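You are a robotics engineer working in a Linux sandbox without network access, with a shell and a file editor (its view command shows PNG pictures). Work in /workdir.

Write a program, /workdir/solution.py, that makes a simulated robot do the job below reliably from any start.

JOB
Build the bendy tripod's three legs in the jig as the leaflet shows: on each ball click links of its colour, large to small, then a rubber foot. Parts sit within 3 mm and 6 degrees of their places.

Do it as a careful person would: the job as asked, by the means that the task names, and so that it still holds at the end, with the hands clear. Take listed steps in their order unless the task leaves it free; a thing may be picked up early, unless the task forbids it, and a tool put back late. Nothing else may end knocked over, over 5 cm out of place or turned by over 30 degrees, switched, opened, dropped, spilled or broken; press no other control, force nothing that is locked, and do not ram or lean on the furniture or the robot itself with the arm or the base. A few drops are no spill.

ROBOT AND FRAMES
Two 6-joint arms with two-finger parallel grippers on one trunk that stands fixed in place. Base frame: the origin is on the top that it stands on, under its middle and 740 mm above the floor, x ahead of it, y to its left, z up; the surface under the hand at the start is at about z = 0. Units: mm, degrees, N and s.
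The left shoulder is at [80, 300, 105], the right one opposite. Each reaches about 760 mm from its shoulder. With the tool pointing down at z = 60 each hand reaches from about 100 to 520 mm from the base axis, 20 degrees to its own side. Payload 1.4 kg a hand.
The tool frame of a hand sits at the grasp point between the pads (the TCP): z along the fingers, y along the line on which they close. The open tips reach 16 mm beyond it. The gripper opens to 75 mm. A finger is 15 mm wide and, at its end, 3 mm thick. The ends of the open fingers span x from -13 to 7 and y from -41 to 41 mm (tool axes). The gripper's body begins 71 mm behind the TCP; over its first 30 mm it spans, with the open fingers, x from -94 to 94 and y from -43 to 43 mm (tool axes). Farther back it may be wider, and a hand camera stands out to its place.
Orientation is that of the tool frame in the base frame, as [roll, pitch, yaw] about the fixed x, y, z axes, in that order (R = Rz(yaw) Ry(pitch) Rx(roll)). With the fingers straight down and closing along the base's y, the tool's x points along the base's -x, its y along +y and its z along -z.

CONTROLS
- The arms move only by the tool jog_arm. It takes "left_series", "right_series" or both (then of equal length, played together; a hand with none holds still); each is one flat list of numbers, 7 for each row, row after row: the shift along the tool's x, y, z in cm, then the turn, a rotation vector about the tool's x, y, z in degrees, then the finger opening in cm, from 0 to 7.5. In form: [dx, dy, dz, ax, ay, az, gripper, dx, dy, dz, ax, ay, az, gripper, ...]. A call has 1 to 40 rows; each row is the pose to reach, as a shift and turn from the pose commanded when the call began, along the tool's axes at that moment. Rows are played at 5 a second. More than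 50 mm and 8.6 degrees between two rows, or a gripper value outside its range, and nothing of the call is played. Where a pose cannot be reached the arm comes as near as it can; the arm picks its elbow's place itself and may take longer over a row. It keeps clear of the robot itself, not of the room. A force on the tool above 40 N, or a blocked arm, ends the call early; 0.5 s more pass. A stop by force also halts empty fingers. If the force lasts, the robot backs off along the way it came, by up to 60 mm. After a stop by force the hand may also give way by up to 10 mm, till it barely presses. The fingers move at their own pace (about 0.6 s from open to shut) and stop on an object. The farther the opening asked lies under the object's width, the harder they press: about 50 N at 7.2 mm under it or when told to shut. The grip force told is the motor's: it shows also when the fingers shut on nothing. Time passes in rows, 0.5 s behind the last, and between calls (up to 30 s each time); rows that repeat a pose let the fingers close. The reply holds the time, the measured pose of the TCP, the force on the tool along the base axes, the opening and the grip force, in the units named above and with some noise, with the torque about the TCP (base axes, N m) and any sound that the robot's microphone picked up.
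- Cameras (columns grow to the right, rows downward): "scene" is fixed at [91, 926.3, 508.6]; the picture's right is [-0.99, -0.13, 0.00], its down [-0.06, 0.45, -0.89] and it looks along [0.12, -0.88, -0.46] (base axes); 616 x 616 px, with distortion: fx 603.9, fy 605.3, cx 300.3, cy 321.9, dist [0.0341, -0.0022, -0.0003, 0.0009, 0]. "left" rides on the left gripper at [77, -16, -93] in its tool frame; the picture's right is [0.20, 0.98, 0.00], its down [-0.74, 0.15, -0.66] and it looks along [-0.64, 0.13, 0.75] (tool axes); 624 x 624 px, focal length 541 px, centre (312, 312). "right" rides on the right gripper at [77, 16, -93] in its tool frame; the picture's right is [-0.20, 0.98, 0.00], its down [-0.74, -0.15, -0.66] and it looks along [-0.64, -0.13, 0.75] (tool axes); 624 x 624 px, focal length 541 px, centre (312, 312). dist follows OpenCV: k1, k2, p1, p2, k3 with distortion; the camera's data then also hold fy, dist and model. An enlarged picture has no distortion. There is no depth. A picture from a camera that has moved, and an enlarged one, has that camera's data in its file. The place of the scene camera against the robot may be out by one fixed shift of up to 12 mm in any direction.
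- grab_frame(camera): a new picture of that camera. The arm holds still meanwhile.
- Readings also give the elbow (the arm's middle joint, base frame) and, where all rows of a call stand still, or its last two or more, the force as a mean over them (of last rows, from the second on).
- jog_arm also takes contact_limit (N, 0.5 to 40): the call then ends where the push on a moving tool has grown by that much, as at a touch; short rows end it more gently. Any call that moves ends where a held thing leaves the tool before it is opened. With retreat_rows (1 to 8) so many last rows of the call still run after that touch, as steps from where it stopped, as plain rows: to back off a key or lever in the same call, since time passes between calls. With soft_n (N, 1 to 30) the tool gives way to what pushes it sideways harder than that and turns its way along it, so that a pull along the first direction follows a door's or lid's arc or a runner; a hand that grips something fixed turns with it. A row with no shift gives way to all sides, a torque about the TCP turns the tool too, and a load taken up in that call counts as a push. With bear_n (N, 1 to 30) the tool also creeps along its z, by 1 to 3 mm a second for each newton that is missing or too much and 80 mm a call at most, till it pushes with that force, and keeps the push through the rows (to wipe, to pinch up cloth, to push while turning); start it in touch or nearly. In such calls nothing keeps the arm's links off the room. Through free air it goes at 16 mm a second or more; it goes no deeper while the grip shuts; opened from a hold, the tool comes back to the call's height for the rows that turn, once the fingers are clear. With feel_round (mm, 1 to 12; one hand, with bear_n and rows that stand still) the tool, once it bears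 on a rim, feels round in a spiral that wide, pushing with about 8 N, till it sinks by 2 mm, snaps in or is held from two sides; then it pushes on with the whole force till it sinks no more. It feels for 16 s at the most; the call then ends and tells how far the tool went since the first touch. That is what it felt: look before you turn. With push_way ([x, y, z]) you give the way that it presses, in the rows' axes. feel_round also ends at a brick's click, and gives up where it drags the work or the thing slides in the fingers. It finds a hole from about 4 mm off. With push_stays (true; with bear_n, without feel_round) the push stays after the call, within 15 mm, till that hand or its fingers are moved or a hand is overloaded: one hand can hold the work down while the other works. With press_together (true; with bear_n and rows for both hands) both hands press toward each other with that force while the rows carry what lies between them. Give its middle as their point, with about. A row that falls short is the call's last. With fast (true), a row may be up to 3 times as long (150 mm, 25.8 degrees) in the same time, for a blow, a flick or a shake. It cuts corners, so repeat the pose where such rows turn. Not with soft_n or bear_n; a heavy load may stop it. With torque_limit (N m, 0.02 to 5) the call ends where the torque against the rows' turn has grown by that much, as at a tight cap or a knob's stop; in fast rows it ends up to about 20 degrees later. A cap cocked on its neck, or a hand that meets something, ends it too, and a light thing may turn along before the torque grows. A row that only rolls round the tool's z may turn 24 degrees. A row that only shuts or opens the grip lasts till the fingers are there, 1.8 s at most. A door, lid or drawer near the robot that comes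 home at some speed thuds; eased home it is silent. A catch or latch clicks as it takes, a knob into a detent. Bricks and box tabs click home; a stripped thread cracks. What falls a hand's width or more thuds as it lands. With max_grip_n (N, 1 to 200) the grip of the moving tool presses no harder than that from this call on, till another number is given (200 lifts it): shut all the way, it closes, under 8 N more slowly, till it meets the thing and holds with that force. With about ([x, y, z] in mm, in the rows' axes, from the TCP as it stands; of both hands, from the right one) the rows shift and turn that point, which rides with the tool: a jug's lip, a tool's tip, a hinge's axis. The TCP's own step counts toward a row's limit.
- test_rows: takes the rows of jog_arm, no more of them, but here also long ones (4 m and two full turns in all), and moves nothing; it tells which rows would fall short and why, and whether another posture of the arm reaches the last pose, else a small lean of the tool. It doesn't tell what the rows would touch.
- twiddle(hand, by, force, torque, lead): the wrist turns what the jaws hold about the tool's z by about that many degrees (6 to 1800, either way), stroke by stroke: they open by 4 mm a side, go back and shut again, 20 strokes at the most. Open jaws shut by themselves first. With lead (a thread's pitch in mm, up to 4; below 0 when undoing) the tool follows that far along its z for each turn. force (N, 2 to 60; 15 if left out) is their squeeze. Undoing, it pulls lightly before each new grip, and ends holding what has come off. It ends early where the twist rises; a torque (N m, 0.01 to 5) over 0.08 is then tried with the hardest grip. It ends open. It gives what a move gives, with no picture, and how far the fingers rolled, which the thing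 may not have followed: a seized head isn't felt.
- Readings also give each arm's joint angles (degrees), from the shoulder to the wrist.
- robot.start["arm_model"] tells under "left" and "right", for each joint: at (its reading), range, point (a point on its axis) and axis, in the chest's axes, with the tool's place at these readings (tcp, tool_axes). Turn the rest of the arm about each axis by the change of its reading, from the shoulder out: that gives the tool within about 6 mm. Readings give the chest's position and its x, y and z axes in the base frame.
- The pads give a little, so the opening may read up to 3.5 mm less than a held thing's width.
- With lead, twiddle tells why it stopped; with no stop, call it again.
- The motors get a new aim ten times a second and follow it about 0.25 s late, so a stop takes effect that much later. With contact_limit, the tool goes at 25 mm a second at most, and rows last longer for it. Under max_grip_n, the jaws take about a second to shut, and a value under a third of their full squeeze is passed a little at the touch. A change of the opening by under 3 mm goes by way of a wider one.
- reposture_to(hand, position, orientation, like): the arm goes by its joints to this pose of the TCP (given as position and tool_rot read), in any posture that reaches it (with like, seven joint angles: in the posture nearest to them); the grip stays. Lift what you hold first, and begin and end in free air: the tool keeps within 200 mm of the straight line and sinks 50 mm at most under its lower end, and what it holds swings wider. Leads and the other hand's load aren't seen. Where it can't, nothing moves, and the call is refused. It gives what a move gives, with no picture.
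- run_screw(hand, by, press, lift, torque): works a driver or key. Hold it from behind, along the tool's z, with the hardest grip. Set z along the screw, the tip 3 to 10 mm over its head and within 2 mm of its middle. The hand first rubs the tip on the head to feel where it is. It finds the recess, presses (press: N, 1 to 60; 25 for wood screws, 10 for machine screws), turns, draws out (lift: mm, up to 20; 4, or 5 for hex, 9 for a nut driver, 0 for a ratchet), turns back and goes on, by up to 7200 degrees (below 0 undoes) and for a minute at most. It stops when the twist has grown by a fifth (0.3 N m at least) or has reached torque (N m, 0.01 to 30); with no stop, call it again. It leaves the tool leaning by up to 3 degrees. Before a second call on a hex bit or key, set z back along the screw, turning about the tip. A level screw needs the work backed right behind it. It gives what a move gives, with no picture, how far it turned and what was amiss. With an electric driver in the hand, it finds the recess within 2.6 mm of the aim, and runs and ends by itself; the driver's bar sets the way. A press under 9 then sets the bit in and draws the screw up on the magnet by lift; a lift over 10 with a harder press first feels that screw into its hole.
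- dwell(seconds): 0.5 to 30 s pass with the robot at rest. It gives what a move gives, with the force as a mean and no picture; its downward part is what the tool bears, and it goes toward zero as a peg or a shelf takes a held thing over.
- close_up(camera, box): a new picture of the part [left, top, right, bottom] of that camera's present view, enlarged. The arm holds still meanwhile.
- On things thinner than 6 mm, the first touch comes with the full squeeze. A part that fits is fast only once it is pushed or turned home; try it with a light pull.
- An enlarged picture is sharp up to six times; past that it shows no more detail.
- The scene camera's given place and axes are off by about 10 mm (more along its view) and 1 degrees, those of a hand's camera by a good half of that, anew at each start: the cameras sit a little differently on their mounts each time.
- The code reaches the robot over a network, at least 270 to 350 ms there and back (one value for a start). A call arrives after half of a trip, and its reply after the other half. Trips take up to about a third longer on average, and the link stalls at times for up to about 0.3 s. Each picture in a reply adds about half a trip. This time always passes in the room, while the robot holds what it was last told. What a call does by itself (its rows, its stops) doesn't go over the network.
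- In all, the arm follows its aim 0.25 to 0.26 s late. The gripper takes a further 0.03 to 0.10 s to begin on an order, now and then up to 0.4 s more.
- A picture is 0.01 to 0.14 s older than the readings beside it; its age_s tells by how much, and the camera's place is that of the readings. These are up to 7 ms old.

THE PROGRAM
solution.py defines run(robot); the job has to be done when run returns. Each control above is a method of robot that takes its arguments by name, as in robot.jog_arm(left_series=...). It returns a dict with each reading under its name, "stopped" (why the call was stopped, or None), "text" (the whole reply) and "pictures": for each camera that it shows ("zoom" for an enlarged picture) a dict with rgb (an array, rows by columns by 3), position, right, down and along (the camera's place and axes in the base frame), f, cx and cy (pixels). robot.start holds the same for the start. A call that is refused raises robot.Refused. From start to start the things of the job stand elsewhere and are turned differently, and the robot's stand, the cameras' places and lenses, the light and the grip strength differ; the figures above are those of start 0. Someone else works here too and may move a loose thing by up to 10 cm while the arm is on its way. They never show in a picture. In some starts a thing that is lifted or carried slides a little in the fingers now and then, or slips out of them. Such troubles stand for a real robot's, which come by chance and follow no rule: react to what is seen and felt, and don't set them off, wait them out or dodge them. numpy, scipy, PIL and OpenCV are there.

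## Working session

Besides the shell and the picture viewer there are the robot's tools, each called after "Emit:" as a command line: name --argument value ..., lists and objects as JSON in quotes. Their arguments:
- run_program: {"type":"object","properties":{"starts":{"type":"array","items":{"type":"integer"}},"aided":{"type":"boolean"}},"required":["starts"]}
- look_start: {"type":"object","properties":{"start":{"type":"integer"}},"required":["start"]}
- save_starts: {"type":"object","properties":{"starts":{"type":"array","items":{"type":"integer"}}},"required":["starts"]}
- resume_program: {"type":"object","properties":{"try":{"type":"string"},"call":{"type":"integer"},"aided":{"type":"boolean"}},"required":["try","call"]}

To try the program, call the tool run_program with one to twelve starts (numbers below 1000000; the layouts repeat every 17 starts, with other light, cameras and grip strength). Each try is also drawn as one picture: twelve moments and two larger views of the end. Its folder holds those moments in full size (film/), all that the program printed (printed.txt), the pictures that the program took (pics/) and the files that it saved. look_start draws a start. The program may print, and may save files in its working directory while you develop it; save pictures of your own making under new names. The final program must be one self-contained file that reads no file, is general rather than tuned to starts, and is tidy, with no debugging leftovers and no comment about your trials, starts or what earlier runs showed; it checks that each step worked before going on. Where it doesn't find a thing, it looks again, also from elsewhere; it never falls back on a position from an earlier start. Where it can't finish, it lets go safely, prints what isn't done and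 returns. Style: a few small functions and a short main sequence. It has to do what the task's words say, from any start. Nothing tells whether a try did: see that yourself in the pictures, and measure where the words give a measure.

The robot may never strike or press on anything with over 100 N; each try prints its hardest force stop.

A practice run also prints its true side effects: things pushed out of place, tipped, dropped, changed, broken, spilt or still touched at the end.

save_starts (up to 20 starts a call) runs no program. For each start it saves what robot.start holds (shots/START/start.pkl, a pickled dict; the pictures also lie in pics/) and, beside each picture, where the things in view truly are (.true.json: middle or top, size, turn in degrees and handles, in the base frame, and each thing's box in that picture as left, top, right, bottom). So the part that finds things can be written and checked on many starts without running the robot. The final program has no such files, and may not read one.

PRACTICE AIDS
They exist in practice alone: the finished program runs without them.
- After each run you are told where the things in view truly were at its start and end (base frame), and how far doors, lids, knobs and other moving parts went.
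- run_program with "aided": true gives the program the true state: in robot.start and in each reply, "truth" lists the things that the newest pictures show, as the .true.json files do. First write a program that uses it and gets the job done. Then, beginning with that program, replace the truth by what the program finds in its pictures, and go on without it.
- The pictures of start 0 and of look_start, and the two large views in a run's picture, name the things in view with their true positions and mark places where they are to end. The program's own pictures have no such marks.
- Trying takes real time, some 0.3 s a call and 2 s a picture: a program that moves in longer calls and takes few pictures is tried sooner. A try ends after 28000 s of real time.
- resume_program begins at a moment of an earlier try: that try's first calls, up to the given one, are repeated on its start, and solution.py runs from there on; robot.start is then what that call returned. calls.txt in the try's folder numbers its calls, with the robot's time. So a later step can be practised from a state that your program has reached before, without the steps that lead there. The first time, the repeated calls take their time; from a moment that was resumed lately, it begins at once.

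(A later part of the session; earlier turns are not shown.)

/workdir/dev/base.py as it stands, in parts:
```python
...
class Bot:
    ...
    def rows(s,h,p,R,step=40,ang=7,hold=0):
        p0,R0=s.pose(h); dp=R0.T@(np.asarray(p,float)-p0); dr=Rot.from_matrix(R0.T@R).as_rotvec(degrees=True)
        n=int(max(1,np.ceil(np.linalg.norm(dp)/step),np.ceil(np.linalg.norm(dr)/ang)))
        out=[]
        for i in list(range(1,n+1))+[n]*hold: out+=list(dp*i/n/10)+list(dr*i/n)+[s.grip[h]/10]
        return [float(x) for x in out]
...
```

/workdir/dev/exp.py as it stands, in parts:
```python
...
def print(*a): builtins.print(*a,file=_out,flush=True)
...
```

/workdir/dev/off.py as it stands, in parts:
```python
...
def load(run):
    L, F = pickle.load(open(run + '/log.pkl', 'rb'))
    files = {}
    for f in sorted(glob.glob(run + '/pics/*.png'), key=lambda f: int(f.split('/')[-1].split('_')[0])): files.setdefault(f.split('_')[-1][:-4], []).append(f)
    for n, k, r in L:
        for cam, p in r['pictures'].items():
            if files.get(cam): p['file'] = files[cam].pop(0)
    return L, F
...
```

```bash
cd /workdir; cp /tmp/final1.py solution.py; mkdir -p keep; cp /tmp/final1.py keep/final1.py; cp -r /tmp/src_final1 keep/; cat dev/off.py dev/t_plan.py dev/t_hem.py dev/t_lying.py dev/drop.py; ls runs/033_start4
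```

```text
"""offline helpers: load a run's log with pictures"""
import pickle, glob, cv2, numpy as np, types, sys, time
def load(run):
    L, F = pickle.load(open(run + '/log.pkl', 'rb'))
    files = {}
    for f in sorted(glob.glob(run + '/pics/*.png'), key=lambda f: int(f.split('/')[-1].split('_')[0])): files.setdefault(f.split('_')[-1][:-4], []).append(f)
    for n, k, r in L:
        for cam, p in r['pictures'].items():
            if files.get(cam): p['file'] = files[cam].pop(0)
    return L, F
def pic(p):
    p = dict(p); p['rgb'] = cv2.imread(p['file'])[..., ::-1].copy(); return p
def src(*names):
    g = {}
    for n in names: exec(compile(open('/workdir/src/' + n + '.py').read(), n, 'exec'), g)
    return g
def truth(L, upto=None):
    T = {}
    for n, k, r in L[:upto]:
        for t in r.get('truth') or []: T.setdefault((t['name'], tuple(t['centre'])), t)
    return list(T.values())
def views(g, L, upto=None):
    robot = types.SimpleNamespace(start=L[0][2]); arms = [g['Arm'](robot, s) for s in ('left', 'right')]; V = []
    for n, k, r in L[1:upto]:
        if n == 'grab_frame':
            a = arms[k['camera'] == 'right']; rr = {'pictures': {a.side: pic(r['pictures'][a.side])}}
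            robot.grab_frame = lambda camera: rr; V.append(a.look())
        elif 'clock' in r:
            for a in arms: a.note(r)
    return arms, V
def draw(g, v, pieces, gamma=.7, im=None, col=(0, 255, 0)):
    if im is None: im = ((v.layer('image')[..., ::-1] / 255) ** gamma * 255).astype(np.uint8).copy()
    for pts, n, _ in g['visible_outlines'](v, pieces):
        for u in v.project(pts): cv2.circle(im, tuple(np.round(u * 16).astype(int)), 10, col, -1, cv2.LINE_AA, 4)
    return im
def mont(ims, n, size=None, out='/workdir/pics/a.png'):
    if size: ims = [cv2.resize(i, (size, size), interpolation=cv2.INTER_AREA) for i in ims]
    ims = list(ims)
    while len(ims) % n: ims.append(np.zeros_like(ims[0]))
    cv2.imwrite(out, np.vstack([np.hstack(ims[i:i + n]) for i in range(0, len(ims), n)]))
np.set_printoptions(precision=1, suppress=True, linewidth=220)
class Replay:
    """views of a run with the camera places that the run used"""
    def __init__(s, g, run):
        s.g = g; s.L, s.F = load(run); s.robot = types.SimpleNamespace(start=s.L[0][2]); s.arms = {k: g['Arm'](s.robot, k) for k in ('left', 'right')}
        for k in s.arms: s.raw(next(i for i, x in enumerate(s.L) if x[0] == 'grab_frame' and x[1]['camera'] == k))
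    def raw(s, i):
        a = s.arms[s.L[i][1]['camera']]; a.note(next(x[2] for x in s.L[i::-1] if 'clock' in x[2] and 'left_position' in x[2]))
        rr = {'pictures': {a.side: pic(s.L[i][2]['pictures'][a.side])}}; s.robot.grab_frame = lambda camera: rr
        return a.look()
    def view(s, f):
        v = s.raw(f[1]); v = v.from_tool() if f[0] == 'measure_held' else v; v.place, v.axes = f[2], f[3]
        return v, [s.g['Piece'](*p) for p in f[4]]
import sys,json,re; sys.path.insert(0,'/workdir/dev'); from off import *
g=src('a_head','b_vision','c_bench','d_plan','e_steps'); UP=g['UP']; Piece=g['Piece']; Mark=g['Mark']; GRIP=g['GRIP']
def world(s):
    st=pickle.load(open(f'shots/{s}/start.pkl','rb')); T={}
    for f in glob.glob(f'shots/{s}/pics/*.true.json'):
        for t in json.load(open(f))['things']: T[t['name'],tuple(t['centre'])]=t
    b=g['Bench'](types.SimpleNamespace(start=st))
    for t in T.values():
        w=t['name'].split(); c=np.array([*t['centre'][:2],0.])
        if w[-1]=='link': b.marks.append(Mark(Piece(w[0],w[1],c,UP),[]))
        if w[-1]=='foot': b.marks.append(Mark(Piece('foot','black',c,UP),[]))
        if w[-1]=='head': b.studs=[Mark(Piece('stud',k,c+31*g['heading'](t['yaw']+90.+a),UP),[]) for k,a in g['STUD_TURN'].items()]
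        if w[-1]=='leaflet': b.leaflet=c-96.5*g['heading'](t['yaw']+90.),t['yaw']+90.
    n=g['heading'](b.head[1]); b.wall=n,b.head[0]@n+420
    P=g['MAP_POINTS']; b.ground=np.where((b.distance(P)>0)&(abs(P[...,1])<560)&(P[...,0]>90)&(P[...,0]<650),1,-1)
    return b
def put(arm,q): arm.read_pose=g['forward'](arm.foot,arm.reading_at(q))[:2]
def simulate(b):
    out=[]
    for a in b.arms: put(a,a.parked)
    def go(arm,tcp,axes):
        o=b.other(arm); put(o,o.parked); R=g['route'](b,arm,arm.joints_for(tcp,axes)); path=np.vstack([np.linspace(x,y,30) for x,y in zip([arm.q,*R],R)])
        out.append(f"v{len(R)-1}/{g['clearance'](b,arm,path,max(arm.width,arm.opening),arm.held).min():.0f}"); put(arm,R[-1])
    def pick(b,mark,arm,tilt):
        p=g['taking'](b,arm,mark.piece,tilt); h=g['grasped'](mark.piece,p.axes); out.append(f"|{mark.piece.kind[0]}{mark.piece.colour[0]}{'' if g['upright'](mark.piece) else '_LY'} {arm.side[0].upper()}{tilt} {g['wrapped'](p.azimuth-g['azimuth_of'](mark.piece.base-arm.base)):.0f}:{p.cost:.1f}")
        ax=p.axes; out.append('ASIDE' if abs(ax[2,1])>.1 else ''); tcp=g['around'](g['waist'](mark.piece),ax); arm.width=arm.opening=g['WIDTH'][h.kind]+18; go(arm,tcp+p.away,ax); arm.held=h; mark.there=False; arm.width=30; arm.opening=0; put(arm,arm.joints_for(tcp+p.away+5*UP,ax))
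    def click(b,arm,leg):
        seat=b.seat(leg,arm.held.kind); p=g['leaving'](b,arm,seat,g['grip_tilt'](arm.held)); out.append(f">{p.azimuth-g['azimuth_of'](seat.base-arm.base):.0f}:{p.cost:.1f}")
        go(arm,*g['holding'](arm.held,seat.base+32*UP,p.azimuth)); tcp,ax=g['holding'](arm.held,seat.base,p.azimuth); put(arm,arm.joints_for(tcp+p.away,ax)); arm.held=None; b.built[leg]+=1
    def down(b,arm,*a):
        tilt=g['release_tilt'](arm.held); spot,p=g['free_spot'](b,arm,*a); out.append(f'RELAY{spot[:2]}t{tilt:.0f}:{p.cost:.1f}'); ax=g['leaning'](p.azimuth,tilt)
        go(arm,spot+20*UP-ax@GRIP+p.away,ax); b.marks.append(Mark(g['put_on_table'](arm.held,spot,p.azimuth),[])); arm.held=None
    def search(b,piece): b.built[[k for k in b.built if np.allclose(b.seat(k,piece.kind).base,piece.base)][0]]+=1; raise g['Setback']('')
    g.update(pick=pick,click_on=click,set_down=down,search=search,print=lambda t:len(t)>12 and out.append('!!'+t))
    return out
if __name__=='__main__':
  for s in map(int,sys.argv[1:]):
    b=world(s); t0=time.time(); out=simulate(b); g['build'](b)
    txt=' '.join(out).split('|')
    odd=[t for t in txt if '!!' in t or 'RELAY' in t or any(float(x)>6 for x in re.findall(r':([\d.]+)',t)) or any(int(x)<9 for x in re.findall(r'/(-?\d+)',t))]
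    print(s,round(time.time()-t0),'s',len(txt)-1,'|'.join(odd),flush=True)
import sys; sys.path.insert(0,'/workdir/dev'); from t_plan import *
H=g['heading']; res={}
for n in range(*map(int,sys.argv[1:4])):
    rng=np.random.default_rng(n); b=world(n%17); level=rng.integers(4); leg=rng.choice(list(b.built))
    for k in b.built: b.built[k]=level
    b.marks=[m for m in b.marks if g['KINDS'].index(m.piece.kind)>=level]
    seat=b.seat(leg,g['KINDS'][level]); c=b.loose(*seat[:2])
    if not c: continue
    for m in c: m.there=False
    if seat.kind=='foot': b.built={k:3+(k!=leg) for k in b.built}
    r=g['WIDTH'][seat.kind]/2; e,lean=b.leaflet; where=sys.argv[4:][n//2%len(sys.argv[4:])]; gap=rng.choice([0,0,10,25]); off=rng.uniform(-14,14)+180*rng.integers(2)
    while True:
        if where=='front': spot=e+rng.uniform(-200,200)*H(lean+90)-(.62*r+gap+2)*H(lean); az=lean+90+off
        if where=='side': spot=e+rng.choice([-1,1])*(210+r+gap+10)*H(lean+90)+rng.uniform(0,110)*H(lean); az=lean+off
        if where=='jig': a=b.head[1]+90*rng.integers(4); spot=b.head[0]+(53+r+gap+2)*H(a)+rng.uniform(-50,50)*H(a+90); az=a+90+off
        if where in('post','standing'): a=rng.uniform(-90,90); spot=(49+r+gap+1)*H(a); az=a+90+off*(1 if gap==0 else 4)
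        if b.fixed_distance(spot)>3 and all(np.linalg.norm(spot-m.piece.base)>40 for m in b.loose()): break
    b.marks.append(Mark(g['resting'](seat,spot,UP) if where=='standing' else g['lying'](seat,spot,az),[])); out=simulate(b); t0=time.time()
    def draw(b,mark,arm,plan,shift):
        out.append(f"DRAW {arm.side[0].upper()}{plan.tilt} skew{g['wrapped'](plan.azimuth-g['azimuth_of'](mark.piece.axis)):.0f}:{plan.cost:.1f} {shift[:2]}"); mark.piece=mark.piece._replace(base=mark.piece.base+shift)
    g['draw_out']=draw
    for go in range(8):
        try: g['add_piece'](b,leg)
        except g['Setback'] as ex: out.append('!!'+str(ex)[-14:]); break
        if b.built[leg]>level: break
    t=' '.join(out); k='BAD' if b.built[leg]==level else 'DRAWN' if 'DRAW' in t else 'plain'; res[where,k]=res.get((where,k),0)+1
    print(n,where,gap,seat.kind,round(time.time()-t0),k,spot[:2].round(),' '.join(o for o in out if o[:2] in('DR','!!','AS'))[:150],flush=True)
print(sorted(res.items()))
import sys; sys.path.insert(0,'/workdir/dev'); from t_plan import *
ok=0; N=list(range(int(sys.argv[1]),int(sys.argv[2])))
for n in N:
    rng=np.random.default_rng(n); b=world(n%17); level=rng.integers(4); leg=rng.choice(list(b.built))
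    for k in b.built: b.built[k]=level
    b.marks=[m for m in b.marks if g['KINDS'].index(m.piece.kind)>=level]
    seat=b.seat(leg,g['KINDS'][level]); c=b.loose(*seat[:2])
    if not c: continue
    for m in c: m.there=False
    while True:
        u=rng.uniform(0,1); spot=u*c[0].piece.base+(1-u)*b.head[0]+rng.normal(0,70,3)*(1,1,0)
        if b.distance(spot)>30 and 90<spot[0]<650 and abs(spot[1])<560: break
    az=rng.uniform(-180,180); p=g['lying'](seat,spot,az) if n%8 else g['resting'](seat,spot,-UP); b.marks.append(Mark(p,[])); out=simulate(b); t0=time.time()
    for go in range(6):
        try: g['add_piece'](b,leg)
        except g['Setback'] as e: out.append('!!'+str(e)); break
        if b.built[leg]>level: ok+=1; break
    print(n,round(time.time()-t0),'OK ' if b.built[leg]>level else 'BAD',spot[:2],round(az),f'd{b.fixed_distance(spot):.0f}',re.sub(r' v\d/\d\d+','',' '.join(out))[:230],flush=True)
print(ok,len(N))


# ======================= dev: staged slips, in motion
_drop_rng = np.random.default_rng(); _jog = Arm.jog; _drops = [0]
def _slippy(s, rows, **k_):
    if s.held and _drops[0] < 4 and len(rows) > 2 and _drop_rng.random() < .035 * len(rows):
        k = _drop_rng.integers(len(rows)); _drops[0] += 1; dbg('STAGED SLIP', name(s.held), s.pose[0] + s.pose[1] @ rows[k][:3])
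        series = [float(v) for i, row in enumerate(rows) for v in (*row[:3] / 10, *row[3:], 5. if i >= k else 0.)]
        s.robot.jog_arm(**{s.side + '_series': series})
        s.note(s.robot.jog_arm(**{s.side + '_series': [0, 0, 0, 0, 0, 0, 0.] * 3}))
        return None
    return _jog(s, rows, **k_)
Arm.jog = _slippy
calls.txt
dbg.txt
film.png
log.pkl
printed.txt
solution.py
```

```bash
cd /workdir; awk '$1>=1255 && $1<=1400' runs/033_start4/dbg.txt | cut -c1-260 | head -50; echo ------; grep -n "held up\|SETBACK\|STAG" runs/033_start4/dbg.txt | cut -c1-200 | head -50
```

```text
1255   press False end [-0.5  0.1 -1.6] z [-2.5 -5.4 -8.5 -8.6 -8.7 -8.4] fz [0 0 0 3 3 5 3]
1257 PICK small teal link [379.  225.4  16. ] [ 0.1  1.  -0.2] left -40 clock 2598.9
1260   measure True [378.8 228.1  16.5] 0.99/1.00 [ -4.2 -21.9]
1262   measure True [378.8 226.5  16.8] 0.99/1.00 [ -4.2 -23.5]
1263   closed in aside 0.0 skew 0 cost 5.5
1267   held [ 8.   0.4 17.5] tilt 66.2 side -0.3 0.95/1.00 w 23.9 world [383.  267.5  74. ] [ 5.1 54.7] ([388.0, 289.0, 70.0], 104)
1267 DOWN (array([380., 284.,   0.]), Approach(cost=np.float64(1.3312681063055423), tilt=np.float64(45.0), azimuth=np.float64(-2.1960706417644222), axes=array([[-0.7,  0. ,  0.7],
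1270   held [ 8.2  0.3 17.2] tilt 65.9 side -0.3 0.95/1.00 w 23.9 world [329.7 286.2  59.8] [20.  -1.5] ([340.0, 287.0, 81.0], 19)
1273   press from [ 0.1 -0.6  5.8]
1279   press False end [ 3.9 -0.3 -0.5] z [-1.6 -5.3 -6.2 -6.4 -6.9 -6.5] fz [ 0  1  2  2  3  4 -1]
1281 PICK small teal link [380. 284.   0.]  left 27 clock 2646.4
1284   measure True [374.9 283.1   0.4] 0.99/1.00 [-4.1 -1.9]
1287   measure True [375.7 284.7  -0.7] 0.97/1.00 [-3.3 -0.3]
1289   closed in aside 0.0 skew -2 cost 0.0
1293   held [ 2.9  0.4 20.8] tilt 27.4 side -0.2 0.98/1.00 w 23.7 world [346.7 286.3  66.7] [ 0.5 -0.6] ([349.0, 287.0, 90.0], 0)
1293 CLICK teal
1296   held [ 2.7  0.4 21. ] tilt 27.6 side -0.1 0.98/1.00 w 23.7 world [262.7 105.6 182.4] [ 0.3 -0.3] ([264.0, 106.0, 204.0], 0)
1296   legs 0.94/0.06 1.00/0.20 0.94/0.45 0.77/0.13 0.00/0.00 0.00/0.00 0.82/0.81 1.00/0.01 0.64/0.34 0.89/0.66 0.82/1.00 [308.4  79.8  -0.2] [ 0.4 -0.1] [([264.0, 53.0, 95.0], 0), ([264.0, 53.0, 135.0], 0), ([264.0, 53.0, 170.0], 0)]
1296   below 0.93/0.81 off [ 0.4 -0.3 33.5] [-0.1 -0.4 -0. ]
1298   held [ 2.8  0.4 21. ] tilt 27.8 side -0.2 0.97/1.00 w 23.7 world [261.8 105.2 172.3] [ 0.1 -0.4] ([263.0, 105.0, 194.0], 0)
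1298   legs 0.79/0.05 1.00/0.20 0.96/0.32 0.92/0.02 0.00/0.00 0.73/0.09 0.87/1.00 0.97/0.07 0.60/0.44 0.88/0.68 0.76/0.91 [308.3  80.1  -0.1] [ 0.3 -0.1] [([264.0, 53.0, 95.0], 0), ([264.0, 53.0, 135.0], 0), ([264.0, 53.0, 170.0], 0)]
1298   below 0.97/1.00 off [-0.1 -1.2 23.3] [-0.1 -0.   0.1]
1299   press from [-0.7 -0.8 13.9]
1307    !! None ['heard: snap']
1308   press True end [ 0.4  0.8 -1.7] z [ -2.7  -5.1  -8.3 -11.4 -14.3 -14.5 -15.1 -16.  -15.7] fz [1 1 1 0 1 2 3 4 5 0]
1311   legs 0.45/0.15 0.96/0.23 1.00/0.26 0.98/0.73 0.00/0.00 0.91/0.15 0.79/0.65 0.86/1.00 0.72/0.14 0.60/0.53 0.90/0.67 0.81/0.84 [308.5  79.9   0.4] [0.1 0.1] [([264.0, 53.0, 95.0], 0), ([264.0, 53.0, 135.0], 0), ([264.0, 53.0, 170.0], 0)]
1311 PICK rubber foot [211.1 -82.8   0. ]  left 32 clock 2688.7
1314   measure True [210.4 -82.9   2.6] 1.00/1.00 [-2.6  0.1]
1316   measure True [210.9 -83.2   1.9] 1.00/1.00 [-2.1 -0.2]
1320   closed in aside 0.0 skew -67 cost 0.0
1324   held [ 6.   0.  20.3] tilt 32.2 side 0.7 0.94/1.00 w 24.1 world [198.1 -48.7  66.3] [0.6 0.1] ([199.0, -49.0, 79.0], 0)
1324 DOWN (array([332., 236.,   0.]), Approach(cost=np.float64(3.61), tilt=-32, azimuth=np.float64(82.72810678959544), axes=array([[-0.1, -1. , -0.1],
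1328   held [ 6.5  0.3 20. ] tilt 32.2 side -0.1 0.90/1.00 w 23.9 world [335.1 262.2  74.1] [ 6.5 51.3] ([340.0, 278.0, 81.0], 64)
1330   press from [ 0.8 -1.1  8.5]
1337   press False end [ 0.1 -1.4 -0.3] z [-3.7 -6.5 -8.8 -8.9 -9.2 -9.4 -8.8] fz [1 0 0 2 3 4 4 2]
1343   measure True [333.1 228.8  13.2] 1.00/1.00 [ -5.9 -15.2]
1346   measure True [332.7 229.5  13. ] 0.99/1.00 [ -6.3 -14.5]
1347   closed in aside 0.0 skew -90 cost 0.0
1348   pinched 29.3
1349 STAGED rubber foot front 12 [471.5  91.9   0. ] 29.3
1351    !! None ['heard: pop, pop, thud, thud']
1351 STAGING FAILED Setback('the left arm finds no free way')
1351 SEARCH ('foot', 'black')
1351   SETBACK in search the left arm finds no free way 
1351 SEARCH ('foot', 'black')
1351   SETBACK in search the left arm finds no free way 
1351 SEARCH ('foot', 'black')
1351   SETBACK in search the left arm finds no free way 
1351 SEARCH ('foot', 'black')
1351   SETBACK in search the left arm finds no free way 
------
17:100 STAGED large orange link post 2 [ 50.5 -47.1  -0. ] 56.2
56:341 STAGING FAILED Setback('STAGE: no target')
84:399   SETBACK in close_in a part has been moved 
85:399 STAGING FAILED Setback('a part has been moved')
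135:507   SETBACK in close_in a part has been moved 
136:507 STAGING FAILED Setback('a part has been moved')
175:587 STAGING FAILED Setback('STAGE: no pinch')
177:590   SETBACK in measure_part the medium white link has gone from its place 0.05/0.57
178:592   SETBACK in close_in the medium white link has gone from its place 
179:592   SETBACK in pick the medium white link has gone from its place 
244:750 STAGED medium teal link front 2 [470.7 365.5   0. ] 50.8
262:816   SETBACK in pick the left arm was held up 
300:904 STAGED small orange link side 20 [562.9 -71.7   0. ] 45.5
307:945   SETBACK in pick the fingers did not close on the small orange link 
360:1062   SETBACK in close_in the right arm was held up 
361:1062   SETBACK in pick the right arm was held up 
362:1062 STAGING FAILED Setback('the right arm was held up')
394:1130 STAGED small teal link jig 2 [315.5 148.4   0. ] 45.4
398:1191   SETBACK in measure_part the small teal link has gone from its place 0.55/1.00
399:1193   SETBACK in close_in the small teal link has gone from its place 
400:1193   SETBACK in pick the small teal link has gone from its place 
461:1349 STAGED rubber foot front 12 [471.5  91.9   0. ] 29.3
463:1351 STAGING FAILED Setback('the left arm finds no free way')
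465:1351   SETBACK in search the left arm finds no free way 
467:1351   SETBACK in search the left arm finds no free way 
469:1351   SETBACK in search the left arm finds no free way 
471:1351   SETBACK in search the left arm finds no free way 
473:1351   SETBACK in close_in the left arm finds no free way 
474:1351   SETBACK in pick the left arm finds no free way 
476:1351   SETBACK in close_in the left arm finds no free way 
477:1351   SETBACK in pick the left arm finds no free way 
479:1351   SETBACK in close_in the left arm finds no free way 
480:1351   SETBACK in pick the left arm finds no free way 
482:1351   SETBACK in close_in the left arm finds no free way 
483:1351   SETBACK in pick the left arm finds no free way 
485:1351   SETBACK in close_in the left arm finds no free way 
486:1351   SETBACK in pick the left arm finds no free way 
488:1351   SETBACK in close_in the left arm finds no free way 
489:1351   SETBACK in pick the left arm finds no free way 
491:1351   SETBACK in close_in the left arm finds no free way 
492:1351   SETBACK in pick the left arm finds no free way 
494:1351   SETBACK in close_in the left arm finds no free way 
495:1351   SETBACK in pick the left arm finds no free way 
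497:1351   SETBACK in close_in the left arm finds no free way 
498:1351   SETBACK in pick the left arm finds no free way 
499:1351 STAGING FAILED Setback('the left arm finds no free way')
501:1351   SETBACK in close_in the left arm finds no free way 
502:1351   SETBACK in pick the left arm finds no free way 
504:1351   SETBACK in close_in the left arm finds no free way 
505:1351   SETBACK in pick the left arm finds no free way 
```

```bash
cd /workdir; cat > /tmp/show.py <<'E'
import sys,pickle,numpy as np
np.set_printoptions(precision=1, suppress=True, linewidth=220)
L,F=pickle.load(open(sys.argv[1]+'/log.pkl','rb'))
for i in range(int(sys.argv[2]),int(sys.argv[3])):
    n,k,r=L[i]
    if n=='jog_arm':
        s='left' if 'left_series' in k else 'right'; rows=np.reshape(k[s+'_series'],(-1,7))
        extra=[l for l in r['text'].splitlines() if not any(l.startswith(x) for x in('clock','left_','right_','chest'))]
        print(i,s[0],len(rows),rows[-1]*[10,10,10,1,1,1,10],np.array(r[s+'_position']),np.array(r[s+'_tool_rot']),np.array(r[s+'_wrist_force']),r[s+'_gripper_width'],' / '.join(extra)[:int(sys.argv[4]) if len(sys.argv)>4 else 120])
    else: print(i,n,k)
E
python3 /tmp/show.py runs/033_start4 1335 1356; grep survey runs/033_start4/dbg.txt | cut -c1-200
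```

```text
1335 l 1 [-1.7  0.3  2.5  0.   0.   0.   0. ] [338.4 243.2  29.4] [179.8 -34.6 -96.7] [0.  1.5 3.8] 23.9 left joints allow a turn about the tool's z of: [190.0, -50.0]
1336 l 1 [-1.6  0.2  2.5  0.   0.   0.   0. ] [338.6 242.5  29.2] [179.9 -34.9 -96.6] [-0.8  0.8  4.2] 23.9 left joints allow a turn about the tool's z of: [190.0, -50.0]
1337 l 1 [ 3.6 -0.  -5.6  0.   0.   0.   0. ] [337.9 242.   29.8] [179.7 -35.  -96.5] [0.3 0.4 2. ] 23.9 left joints allow a turn about the tool's z of: [190.0, -50.0]
1338 l 2 [ 0.  0.  0.  0.  0.  0. 35.] [337.9 242.1  29.6] [179.8 -35.  -96.7] [-0.4  0.6 -1. ] 34.8 left joints allow a turn about the tool's z of: [190.0, -50.0]
1339 l 4 [  4.2  -0.7 -68.6   0.3  -0.   -0.1  35. ] [341.8 276.   82.8] [179.4 -34.8 -96.8] [ 0.1 -0.9 -0.7] 34.8 left joints allow a turn about the tool's z of: [190.0, -50.0]
1340 grab_frame {'camera': 'left'}
1341 l 16 [  4.1  66.8 -28.3  -7.  -46.7  86.7  46. ] [278.4 298.2 111.6] [-178.8   23.6  179.9] [-0.6  0.8 -0.2] 45.7 left joints allow a turn about the tool's z of: [130.0, -130.0]
1342 l 2 [-13.6 -54.2  36.1   3.1   3.1   7.   46. ] [302.3 243.   84.4] [-178.7   20.6  172.2] [-0.3  1.3  0.8] 45.7 left joints allow a turn about the tool's z of: [130.0, -120.0]
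1343 grab_frame {'camera': 'left'}
1344 l 1 [-4.3  4.6  0.9  0.  -0.  -0.1 46. ] [307.4 247.8  83.7] [-178.9   20.5  172.2] [-2.1 -0.8 -1.2] 45.7 left joints allow a turn about the tool's z of: [130.0, -120.0]
1345 l 3 [-2.1  0.2 46.   0.3 -0.2 -0.1 46. ] [327.3 244.   43.2] [-178.5   21.1  172.5] [-1.1 -1.1  0.2] 45.7 left joints allow a turn about the tool's z of: [130.0, -120.0]
1346 grab_frame {'camera': 'left'}
1347 l 2 [ 3.4  2.  21.5  0.   0.4  0.2 46. ] [332.7 244.6  22.1] [-178.7   21.1  172.1] [-1.3  0.2  1. ] 45.7 left joints allow a turn about the tool's z of: [130.0, -120.0]
1348 l 2 [0. 0. 0. 0. 0. 0. 0.] [332.  244.9  20.4] [-178.6   20.8  172. ] [-1.1 -0.3  0.1] 29.3 left joints allow a turn about the tool's z of: [130.0, -120.0]
1349 l 4 [  0.2  -2.6 -69.7  -0.1   0.1  -0.3   0. ] [307.6 249.   83.6] [-178.3   20.2  172.5] [-0.5 -1.5 -2. ] 29.3 left joints allow a turn about the tool's z of: [130.0, -120.0]
1350 l 2 [ 0.  0.  0.  0.  0.  0. 46.] [307.4 248.5  83.6] [-178.3   20.2  172.3] [-0.1  0.3  0.3] 45.4 left joints allow a turn about the tool's z of: [130.0, -120.0]
1351 l 12 [-148.7 -138.    53.9   -7.7   -0.5  -17.9   46. ] [437.8  92.1  93.2] [ 179.4   20.3 -169.3] [-4.   1.7 -0.6] 45.4 left joints allow a turn about the tool's z of: [160.0, -80.0] / heard: pop, pop, thud, thud
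60 survey (array([276.4,  79.3,   0. ]), np.float64(-0.41375996244449437)) (array([492., 176.,   0.]), np.float64(2.0)) 12 [-0.5 -0.5 -0.9 -1.   1.8 -0.7  0.4  0.3  0.4  0.2 -2.4  4.   2.3 -0.2  0.  -Traceback (most recent call last):
  File "/tmp/show.py", line 5, in <module>
    n,k,r=L[i]
          ~^^^
IndexError: list index out of range
```

```bash
cd /workdir; sed -n 244,266p runs/033_start4/dbg.txt | cut -c1-230; python3 /tmp/show.py runs/033_start4 808 819 250; echo; sed -n 356,362p runs/033_start4/dbg.txt | cut -c1-230; python3 /tmp/show.py runs/033_start4 1054 1063 250
```

```text
750 STAGED medium teal link front 2 [470.7 365.5   0. ] 50.8
752 SEARCH ('medium', 'teal')
781   found [(array([396.6, 294.5,  18.2]), array([ 0.9,  0.2, -0.2]), np.float64(0.78))] others []
781 PICK medium teal link [396.6 294.5  18.2] [ 0.9  0.2 -0.2] left 0 clock 1600.3
783   measure True [396.4 294.9  17.4] 0.98/1.00 [-25.6  -8.1]
785   measure True [397.7 295.   14.3] 0.95/1.00 [-24.3  -8. ]
786   closed in aside 0.0 skew 0 cost 0.1
790   held [10.   0.4  5.3] tilt 104.7 side -0.2 0.99/1.00 w 27.8 world [399.  295.2  92.1] [53.7 13.8] ([424.0, 302.0, 89.0], 104)
790 DOWN (array([284., 572.,   0.]), Approach(cost=np.float64(3.61), tilt=np.float64(9.667233262001304), azimuth=np.float64(-44.8725743392273), axes=array([[-0.7,  0.7,  0.1],
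       [ 0.7,  0.7, -0.1],
       [-0.2,  0. , -1. ]]), away=array([-8.1,  8.1, 67. ]))) tilt 104.6672332620013 9.667233262001304
792   held [10.2  0.4  5. ] tilt 104.7 side -0.3 0.98/1.00 w 27.8 world [268.  589.1  92.4] [ 40.1 -40.6] ([287.0, 574.0, 90.0], 94)
796   press from [ 0.6 -0.7  6. ]
802   press False end [-0.   1.2  0. ] z [-1.8 -3.9 -6.1 -6.4 -6.6 -6.1] fz [0 0 0 3 5 7 1]
804 PICK medium teal link [276.4 579.5  18.2] [ 0.7 -0.7 -0.2] left 45 clock 1669.7
807   measure True [276.4 571.6  19.2] 0.93/1.00 [-20.6  10.6]
812   measure True [275.5 572.7  18.9] 0.97/1.00 [-21.5  11.7]
813   closed in aside -0.0 skew -180 cost 4.4
816   SETBACK in pick the left arm was held up 
816 DOWN (array([212., 500.,   0.]), Approach(cost=np.float64(7.09926354364489), tilt=np.float64(-40.0), azimuth=np.float64(142.15134478906123), axes=array([[ 0.6, -0.6,  0.5],
       [-0.5, -0.8, -0.4],
       [ 0.6,  0. , -0.8]]), away=array([-34.5,  26.8,  52.1]))) tilt -58.32259507892696 -40.0
819   held [-9.3  0.3 18.3] tilt -58.7 side -0.0 0.95/1.00 w 28.0 world [176.7 526.6  60.4] [ 14.3 -11.6] ([185.0, 525.0, 81.0], 19)
808 l 2 [ 3.   3.4 -4.3 -3.9 -0.5 -3.4 46. ] [326.5 528.7  73.5] [177.8  43.8 -42.5] [-1.9 -0.2 -1. ] 45.9 left joints allow a turn about the tool's z of: [10.0, 0.0]
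809 l 3 [ 2.5 -0.3 44.9 -1.4  0.2 -0.8 46. ] [306.4 545.4  39.2] [176.7  43.4 -42. ] [ 0.8 -0.5  0. ] 45.9 left joints allow a turn about the tool's z of: [240.0, 0.0]
810 l 1 [-1.9  0.   1.6  0.1 -0.2 -0.4 46. ] [304.1 546.1  36.1] [176.7  43.6 -41.9] [-0.2 -0.9 -0.4] 45.9 left joints allow a turn about the tool's z of: [240.0, 0.0]
811 l 1 [-2.1 -0.5 -1.2  0.1 -0.  -0.3 46. ] [303.9 547.2  39.2] [177.   43.6 -41.3] [-2.5 -1.2 -0.6] 45.9 left joints allow a turn about the tool's z of: [240.0, 0.0]
812 grab_frame {'camera': 'left'}
813 l 2 [-0.7 -2.7 21.6  0.1 -0.  -0.3 46. ] [294.1 559.1  25.7] [177.6  43.8 -40.8] [ 0.   0.4 -0.1] 45.9 left joints allow a turn about the tool's z of: [240.0, 0.0]
814 l 2 [0. 0. 0. 0. 0. 0. 0.] [293.  558.7  25.6] [177.5  43.8 -40.9] [ 0.  -0.8 -0.9] 28.0 left joints allow a turn about the tool's z of: [240.0, 0.0]
815 l 1 [-7.4  0.2 -7.8 -0.2  0.2  0.   0. ] [292.7 558.9  34.2] [177.2  43.8 -41. ] [ 0.8 -0.1 -1.1] 28.0 left joints allow a turn about the tool's z of: [240.0, 0.0]
816 l 4 [  3.7   6.6 -64.6  -0.2   0.   -0.1   0. ] [318.2 536.1  71.5] [177.5  43.7 -40.9] [-1.7  0.2 -1. ] 28.0 left hand out of reach, approached as far as the arm can: row 4 (row 4: joint 4, 6 at its end (1 is at the shoulder); short by 13.0 mm and 0.0 degrees) / left joints allow a turn about the tool's z of: [30.0, 0.0]
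817 l 16 [-117.1  202.6  -19.7   47.6   16.4   67.     0. ] [138.1 424.1 174.1] [-178.3   23.2 -120.1] [1.1 0.1 0.7] 28.0 left joints allow a turn about the tool's z of: [140.0, -140.0]
818 l 17 [-72.6  21.7 123.4  13.4  51.4 -86.3   0. ] [181.3 532.1  87.8] [-179.1  -41.9  -38.2] [ 0.1 -1.4  0.2] 28.0 left joints allow a turn about the tool's z of: [170.0, -70.0]

1052   legs 0.00/0.00 0.98/0.10 0.88/0.53 0.77/1.00 0.00/0.00 0.00/0.00 0.99/0.23 0.00/0.00 0.00/0.00 0.83/0.58 [308.8  80.4  -0.6] [ 0.7 -0.3] [([264.0, 106.0, 135.0], 0), ([264.0, 53.0, 95.0], 0), ([264.0, 53.0, 135.0], 0)]
1052 PICK small white link [ 228.2 -272.3    0. ]  right 32 clock 2182.1
1055   measure True [ 228.4 -273.6    0.1] 0.95/1.00 [-0.6 -0.6]
1058   measure True [ 228.6 -272.6    0.2] 0.94/1.00 [-0.4  0.4]
1062   SETBACK in close_in the right arm was held up 
1062   SETBACK in pick the right arm was held up 
1062 STAGING FAILED Setback('the right arm was held up')
1054 r 7 [159.7 111.5  89.2  -7.1  -6.2 -12.4  42. ] [ 187.7 -256.9   78.9] [-179.8   32.9  160.4] [0.8 0.1 2.4] 42.5 right joints allow a turn about the tool's z of: [20.0, -20.0]
1055 grab_frame {'camera': 'right'}
1056 r 3 [-0.7 -1.6 48.9  0.1  0.3  0.5 42. ] [ 215.4 -269.    38.9] [179.9  32.8 159.4] [-0.8  0.3 -0.1] 42.5 right joints allow a turn about the tool's z of: [70.0, -10.0]
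1057 r 1 [ 2.6  0.4 -0.9 -0.1  0.2 -0.3 42. ] [ 213.3 -268.2   36.6] [180.   32.5 159.6] [-0.3 -0.4  0.4] 42.5 right joints allow a turn about the tool's z of: [70.0, -10.0]
1058 grab_frame {'camera': 'right'}
1059 r 2 [ 0.2  0.9 18.4 -0.1 -0.  -0.2 42. ] [ 218.3 -269.    28.5] [-180.    32.7  159.8] [ 0.4 -0.1  0.9] 42.5 right hand out of reach, approached as far as the arm can: row 2 (row 2: the arm would meet the robot's body; short by 7.0 mm and 0.0 degrees) / right joints allow a turn about the tool's z of: [70.0, 0.0]
1060 r 1 [ 0.1  0.2  7.2 -0.   0.1 -0.  42. ] [ 218.2 -269.    28.5] [-180.    32.7  159.8] [-1.   1.   0.3] 42.5 right hand out of reach, approached as far as the arm can: row 1 (row 1: the arm would meet the robot's body; short by 7.0 mm and 0.0 degrees) / right joints allow a turn about the tool's z of: [70.0, 0.0]
1061 r 4 [ -3.1   1.5 -63.1  -0.1   0.2   0.   42. ] [ 189.2 -257.1   80.4] [-179.7   31.9  160.3] [ 0.7 -1.3 -1.3] 42.5 right joints allow a turn about the tool's z of: [50.0, -20.0]
1062 grab_frame {'camera': 'right'}
```

```bash
cd /workdir; grep -n "SETBACK\|STAG\|DRAW\|drawn\|survey" runs/033_start2/dbg.txt | cut -c1-200 | head -70
```

```text
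1:60 survey (array([277.2, -20.5,   0. ]), np.float64(-0.22239406177385926)) (array([460.,  92.,   0.]), np.float64(6.0)) 12 [-0.3 -0.8 -1.2 -2.9  2.2  0.9  0.3  0.2  0.5  0.3 -5.7 -3.8 -0.9 -0.2  0.2
3:62   SETBACK in close_in a part has been moved 
4:62   SETBACK in pick a part has been moved 
5:62 STAGING FAILED Setback('a part has been moved')
37:132 STAGED large teal link post 2 [ 44.5 -52.7  -0. ] 55.0
40:164 DRAW large teal link [ 63.1 -37.7  20.7] [-0.8 -0.6 -0.2] right 38 125.31960094771551 0.43415144074143364 [ 37.6 -53.    0. ]
44:175   drawn [(array([102.6, -92.1,  20.7]), array([-0.8, -0.6, -0.2]), np.float64(0.86))]
87:270 STAGED large white link front 2 [ 464.5 -102.7    0. ] 51.6
94:341   SETBACK in pick the fingers did not close on the large white link 
116:549 STAGED medium orange link side 2 [ 518.7 -137.1    0. ] 49.5
119:580 DRAW medium orange link [ 536.4 -136.9   18.2] [-1.   0.1 -0.2] right 45 87.98131826754985 2.4487514614075394 [ -2.3 -65.    0. ]
123:590   drawn []
138:648   SETBACK in close_in a part has been moved 
139:648   SETBACK in pick a part has been moved 
167:696 STAGING FAILED Setback('STAGE: no pinch')
206:769 STAGING FAILED Setback('STAGE: no pinch')
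234:824 STAGING FAILED Setback('STAGE: no target')
266:890 STAGED rubber foot front 12 [432.4 130.2   0. ] 29.6
300:989 STAGED rubber foot post 20 [ 75.1 -35.3  -0. ] 29.3
305:1029   SETBACK in close_in the right arm was held up 
306:1029   SETBACK in pick the right arm was held up 
309:1036   SETBACK in close_in the right arm was held up 
310:1036   SETBACK in pick the right arm was held up 
314:1045   SETBACK in close_in the right arm was held up 
315:1045   SETBACK in pick the right arm was held up 
318:1052   SETBACK in close_in the right arm was held up 
319:1052   SETBACK in pick the right arm was held up 
323:1060   SETBACK in close_in the right arm was held up 
324:1060   SETBACK in pick the right arm was held up 
328:1068   SETBACK in close_in the right arm was held up 
329:1068   SETBACK in pick the right arm was held up 
```

```bash
cd /workdir; sed -n 87,116p runs/033_start2/dbg.txt | cut -c1-260; sed -n 300,345p runs/033_start2/dbg.txt | cut -c1-200;  python3 /tmp/show.py runs/033_start2 1022 1037 250
```

```text
270 STAGED large white link front 2 [ 464.5 -102.7    0. ] 51.6
272 SEARCH ('large', 'white')
329   found [(array([ 465.6, -129.1,   20.7]), array([-0.1,  1. , -0.2]), np.float64(0.59))] others []
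329 PICK large white link [ 465.6 -129.1   20.7] [-0.1  1.  -0.2] right 38 clock 691.1
331   measure True [ 468.9 -127.7   17.9] 0.97/1.00 [  4.9 -27.7]
334   measure True [ 469.4 -127.7   17. ] 0.94/1.00 [  5.4 -27.7]
337   closed in aside -12.9 skew -18 cost 22.0
341   SETBACK in pick the fingers did not close on the large white link 
341 SEARCH ('large', 'white')
398   found [] others []
398 SEARCH ('large', 'white')
454   found [] others []
454 SEARCH ('large', 'white')
510   found [] others []
510 PICK medium orange link [365.3 207.1   0. ]  right 38 clock 1096.9
513   measure True [366.4 206.6  -0. ] 0.97/1.00 [ 2.4 -2.4]
515   measure True [366.4 207.4  -1.4] 0.93/1.00 [ 2.4 -1.6]
516   closed in aside -0.0 skew 60 cost 0.0
520   held [ 5.6 -0.3 20. ] tilt 37.1 side -0.4 0.88/1.00 w 27.9 world [347.1 172.5  60.6] [-0.5 -1.4] ([345.0, 174.0, 86.0], 1)
520 DOWN (array([ 308., -508.,    0.]), Approach(cost=np.float64(3.61), tilt=-32, azimuth=np.float64(54.23507712617203), axes=array([[-0.5, -0.8, -0.3],
       [-0.7,  0.6, -0.4],
       [ 0.5,  0. , -0.8]]), away=array([21.1, 29.2, 57.7]))) tilt 37.115590162951946 -32
523   held [ 5.5 -0.3 20. ] tilt 36.9 side -0.3 0.88/1.00 w 27.9 world [ 324.1 -487.1   75. ] [31.3 43.2] ([339.0, -469.0, 85.0], 69)
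525   press from [-1.2 -0.5  8.5]
532   press False end [-1.  -0.4 -0.7] z [ -3.4  -6.1  -9.   -9.3  -9.7 -10.   -9.3] fz [0 0 0 2 3 3 4 2]
538   measure True [ 317.7 -514.3   17.1] 0.95/1.00 [-14.3 -18.3]
540   measure True [ 316.2 -513.1   17.6] 0.93/1.00 [-15.8 -17.1]
542   closed in aside -0.0 skew -90 cost 4.8
543   pinched 49.5
549 STAGED medium orange link side 2 [ 518.7 -137.1    0. ] 49.5
989 STAGED rubber foot post 20 [ 75.1 -35.3  -0. ] 29.3
991 SEARCH ('foot', 'black')
1021   found [(array([433.7, 111.1,  12.5]), array([0.2, 1. , 0. ]), np.float64(0.87)), (array([ 81.6, -22.4,  12.5]), array([-0.6, -0.8, -0. ]), np.float64(0.83))] others [('large white link', array(
1021 PICK rubber foot [ 81.6 -22.4  12.5] [-0.6 -0.8 -0. ] right 38 clock 2212.5
1024   measure True [ 80.7 -24.1  15.4] 0.98/1.00 [7.7 9.9]
1029   SETBACK in close_in the right arm was held up 
1029   SETBACK in pick the right arm was held up 
1029 PICK rubber foot [ 81.7 -21.3  12.5] [-0.6 -0.8 -0. ] right 32 clock 2254.2
1031   measure True [ 81.4 -24.2  15.3] 0.96/1.00 [8.4 9.8]
1036   SETBACK in close_in the right arm was held up 
1036   SETBACK in pick the right arm was held up 
1036 PICK rubber foot [ 82.2 -21.1  12.5] [-0.6 -0.8 -0. ] right 27 clock 2272.1
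1038   measure True [ 82.1 -24.1  15.4] 0.95/1.00 [9.1 9.9]
1042   measure True [ 80.6 -24.1  15.1] 0.95/1.00 [7.6 9.9]
1045   SETBACK in close_in the right arm was held up 
1045   SETBACK in pick the right arm was held up 
1045 PICK rubber foot [ 82.4 -21.   12.5] [-0.6 -0.8 -0. ] right 38 clock 2290.4
1047   measure True [ 81.  -24.2  14.9] 0.98/1.00 [8.  9.8]
1052   SETBACK in close_in the right arm was held up 
1052   SETBACK in pick the right arm was held up 
1052 PICK rubber foot [ 82.4 -21.   12.5] [-0.6 -0.8 -0. ] right 32 clock 2306.9
1054   measure True [ 81.8 -24.4  15.2] 0.97/1.00 [8.8 9.6]
1057   measure True [ 80.7 -24.4  14.7] 0.96/1.00 [7.7 9.6]
1060   SETBACK in close_in the right arm was held up 
1060   SETBACK in pick the right arm was held up 
1060 PICK rubber foot [ 82.4 -21.   12.5] [-0.6 -0.8 -0. ] right 27 clock 2324.1
1062   measure True [ 82.1 -24.2  15.3] 0.98/1.00 [9.1 9.8]
1065   measure True [ 80.6 -24.2  15. ] 0.96/1.00 [7.6 9.8]
1068   SETBACK in close_in the right arm was held up 
1068   SETBACK in pick the right arm was held up 
1068 PICK rubber foot [ 82.5 -21.   12.5] [-0.6 -0.8 -0. ] left -22 clock 2341.6
1072   measure True [ 80.8 -25.4  16.6] 0.99/1.00 [7.8 8.6]
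1076   measure True [ 80.4 -26.   15.2] 0.98/1.00 [7.4 8. ]
1077   closed in aside 0.0 skew 162 cost 14.7
1081   held [-14.    0.3   8.8] tilt -110.9 side 0.6 0.96/1.00 w 24.0 world [101.8 -12.1  82. ] [-45.8 -34.4] ([89.0, -18.0, 81.0], 91)
1081 DOWN (array([332., 380.,   0.]), Approach(cost=np.float64(2.357282068791856), tilt=np.float64(-15.948896853076135), azimuth=np.float64(76.98677134495827), axes=array([[-0.2, -1. , -0.1],
       [-0.9,  0.2, -0.3],
       [ 0.3,  0. , -1. ]]), away=array([ 4.2, 18.2, 65.4]))) tilt -110.94889685307614 -15.948896853076135
1084   held [-13.8   0.7   8.6] tilt -110.8 side -0.2 0.95/1.00 w 24.0 world [337.9 410.8  84.3] [-13.2 -55.5] ([337.0, 398.0, 84.0], 97)
1086   press from [ 1.1 -0.   7.7]
1092   press False end [ 0.2 -0.8 -0.7] z [-2.1 -5.4 -8.  -8.5 -8.7 -8.4] fz [0 0 1 1 3 5 2]
1094 PICK rubber foot [334.5 390.7  12.5] [-0.2 -1.   0. ] left 45 clock 2407.8
1097   measure True [337.7 387.4  13.9] 0.98/1.00 [2.7 9.4]
1100   measure True [337.2 388.4  13.7] 0.98/1.00 [ 2.2 10.4]
1101   closed in aside 0.0 skew -180 cost 2.0
1105   held [-10.2  -0.   18.7] tilt -44.7 side -0.5 0.91/1.00 w 23.5 world [326.1 343.3  67.4] [-15.  -55.3] ([323.0, 334.0, 67.0], 90)
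1022 r 16 [ 159.1  251.5 -102.8  -44.1   -2.4  -84.9   42. ] [ 174.9 -103.1  240.7] [-178.    27.1 -113. ] [ 0.6 -0.9 -1.4] 41.8 right joints allow a turn about the tool's z of: [130.0, -120.0]
1023 r 6 [ 88.9 113.8 131.4 -17.3 -17.2  -3.9  42. ] [ 70.7 -75.   82.8] [ 166.7   44.2 -110.2] [0.8 0.5 1.1] 41.8 right joints allow a turn about the tool's z of: [120.0, -140.0]
1024 grab_frame {'camera': 'right'}
1025 r 3 [ 4.5  2.9 45.4 -0.8 -0.2 -0.  42. ] [ 65.5 -49.5  53.7] [ 165.8   44.7 -110.1] [-0.2  0.   0.6] 41.8 right hand out of reach, approached as far as the arm can: row 3 (row 3: the arm would meet the robot's body; short by 8.0 mm and 0.0 degrees) / right joints allow a turn about the tool's z of: [10.0, 0.0]
1026 r 1 [ 0.3 -2.   5.5  0.3  0.1  0.1 42. ] [ 65.9 -49.5  52.4] [ 165.8   44.6 -110.1] [0.6 0.4 0.4] 41.8 right hand out of reach, approached as far as the arm can: row 1 (row 1: the arm would meet the robot's body; short by 5.0 mm and 0.0 degrees) / right joints allow a turn about the tool's z of: [10.0, 0.0]
1027 r 1 [-0.3 -1.3  4.2  0.2  0.   0.1 42. ] [ 65.9 -49.5  52.4] [ 165.8   44.6 -110.1] [-0.1  0.4  0.4] 41.8 right hand out of reach, approached as far as the arm can: row 1 (row 1: the arm would meet the robot's body; short by 5.0 mm and 0.0 degrees) / right joints allow a turn about the tool's z of: [10.0, 0.0]
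1028 r 3 [ -5.9   0.4 -45.3   0.4   0.1   0.1  42. ] [ 66.6 -78.8  84.7] [ 165.9   44.3 -110.4] [-0.7  0.1 -1.2] 41.8 right joints allow a turn about the tool's z of: [120.0, -140.0]
1029 grab_frame {'camera': 'right'}
1030 r 1 [-8.  -2.3  7.7 -0.5  5.9  0.  42. ] [ 70.3 -68.4  85. ] [ 166.5   38.5 -108.4] [ 0.7 -1.3 -1.7] 41.8 right joints allow a turn about the tool's z of: [120.0, -140.0]
1031 grab_frame {'camera': 'right'}
1032 r 3 [ 2.7 -0.4 44.  -0.  -0.2  0.1 42. ] [ 69.2 -44.   55.9] [ 166.5   38.8 -108.4] [ 1.  -0.2  0.6] 41.8 right hand out of reach, approached as far as the arm can: row 3 (row 3: the arm would meet the robot's body; short by 4.0 mm and 0.0 degrees) / right joints allow a turn about the tool's z of: [10.0, 0.0]
1033 r 1 [ 2.1 -1.3  4.7  0.3 -0.   0.2 42. ] [ 69.7 -43.1  54.9] [ 166.5   38.8 -108.5] [ 1.2 -0.1  0.2] 41.8 right hand out of reach, approached as far as the arm can: row 1 (row 1: the arm would meet the robot's body; short by 4.0 mm and 0.0 degrees) / right joints allow a turn about the tool's z of: [10.0, 0.0]
1034 r 1 [ 2.  -0.8  3.2  0.2 -0.   0.1 42. ] [ 69.8 -44.1  54.4] [ 166.6   38.6 -108.5] [0.6 0.5 0.1] 41.8 right hand out of reach, approached as far as the arm can: row 1 (row 1: the arm would meet the robot's body; short by 4.0 mm and 0.0 degrees) / right joints allow a turn about the tool's z of: [10.0, 0.0]
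1035 r 3 [ -3.1   1.  -46.8   0.2  -0.2   0.1  42. ] [ 70.7 -72.7  88.9] [ 166.6   38.7 -108.8] [-1.3  0.4 -1.3] 41.8 right joints allow a turn about the tool's z of: [120.0, -140.0]
1036 grab_frame {'camera': 'right'}
```

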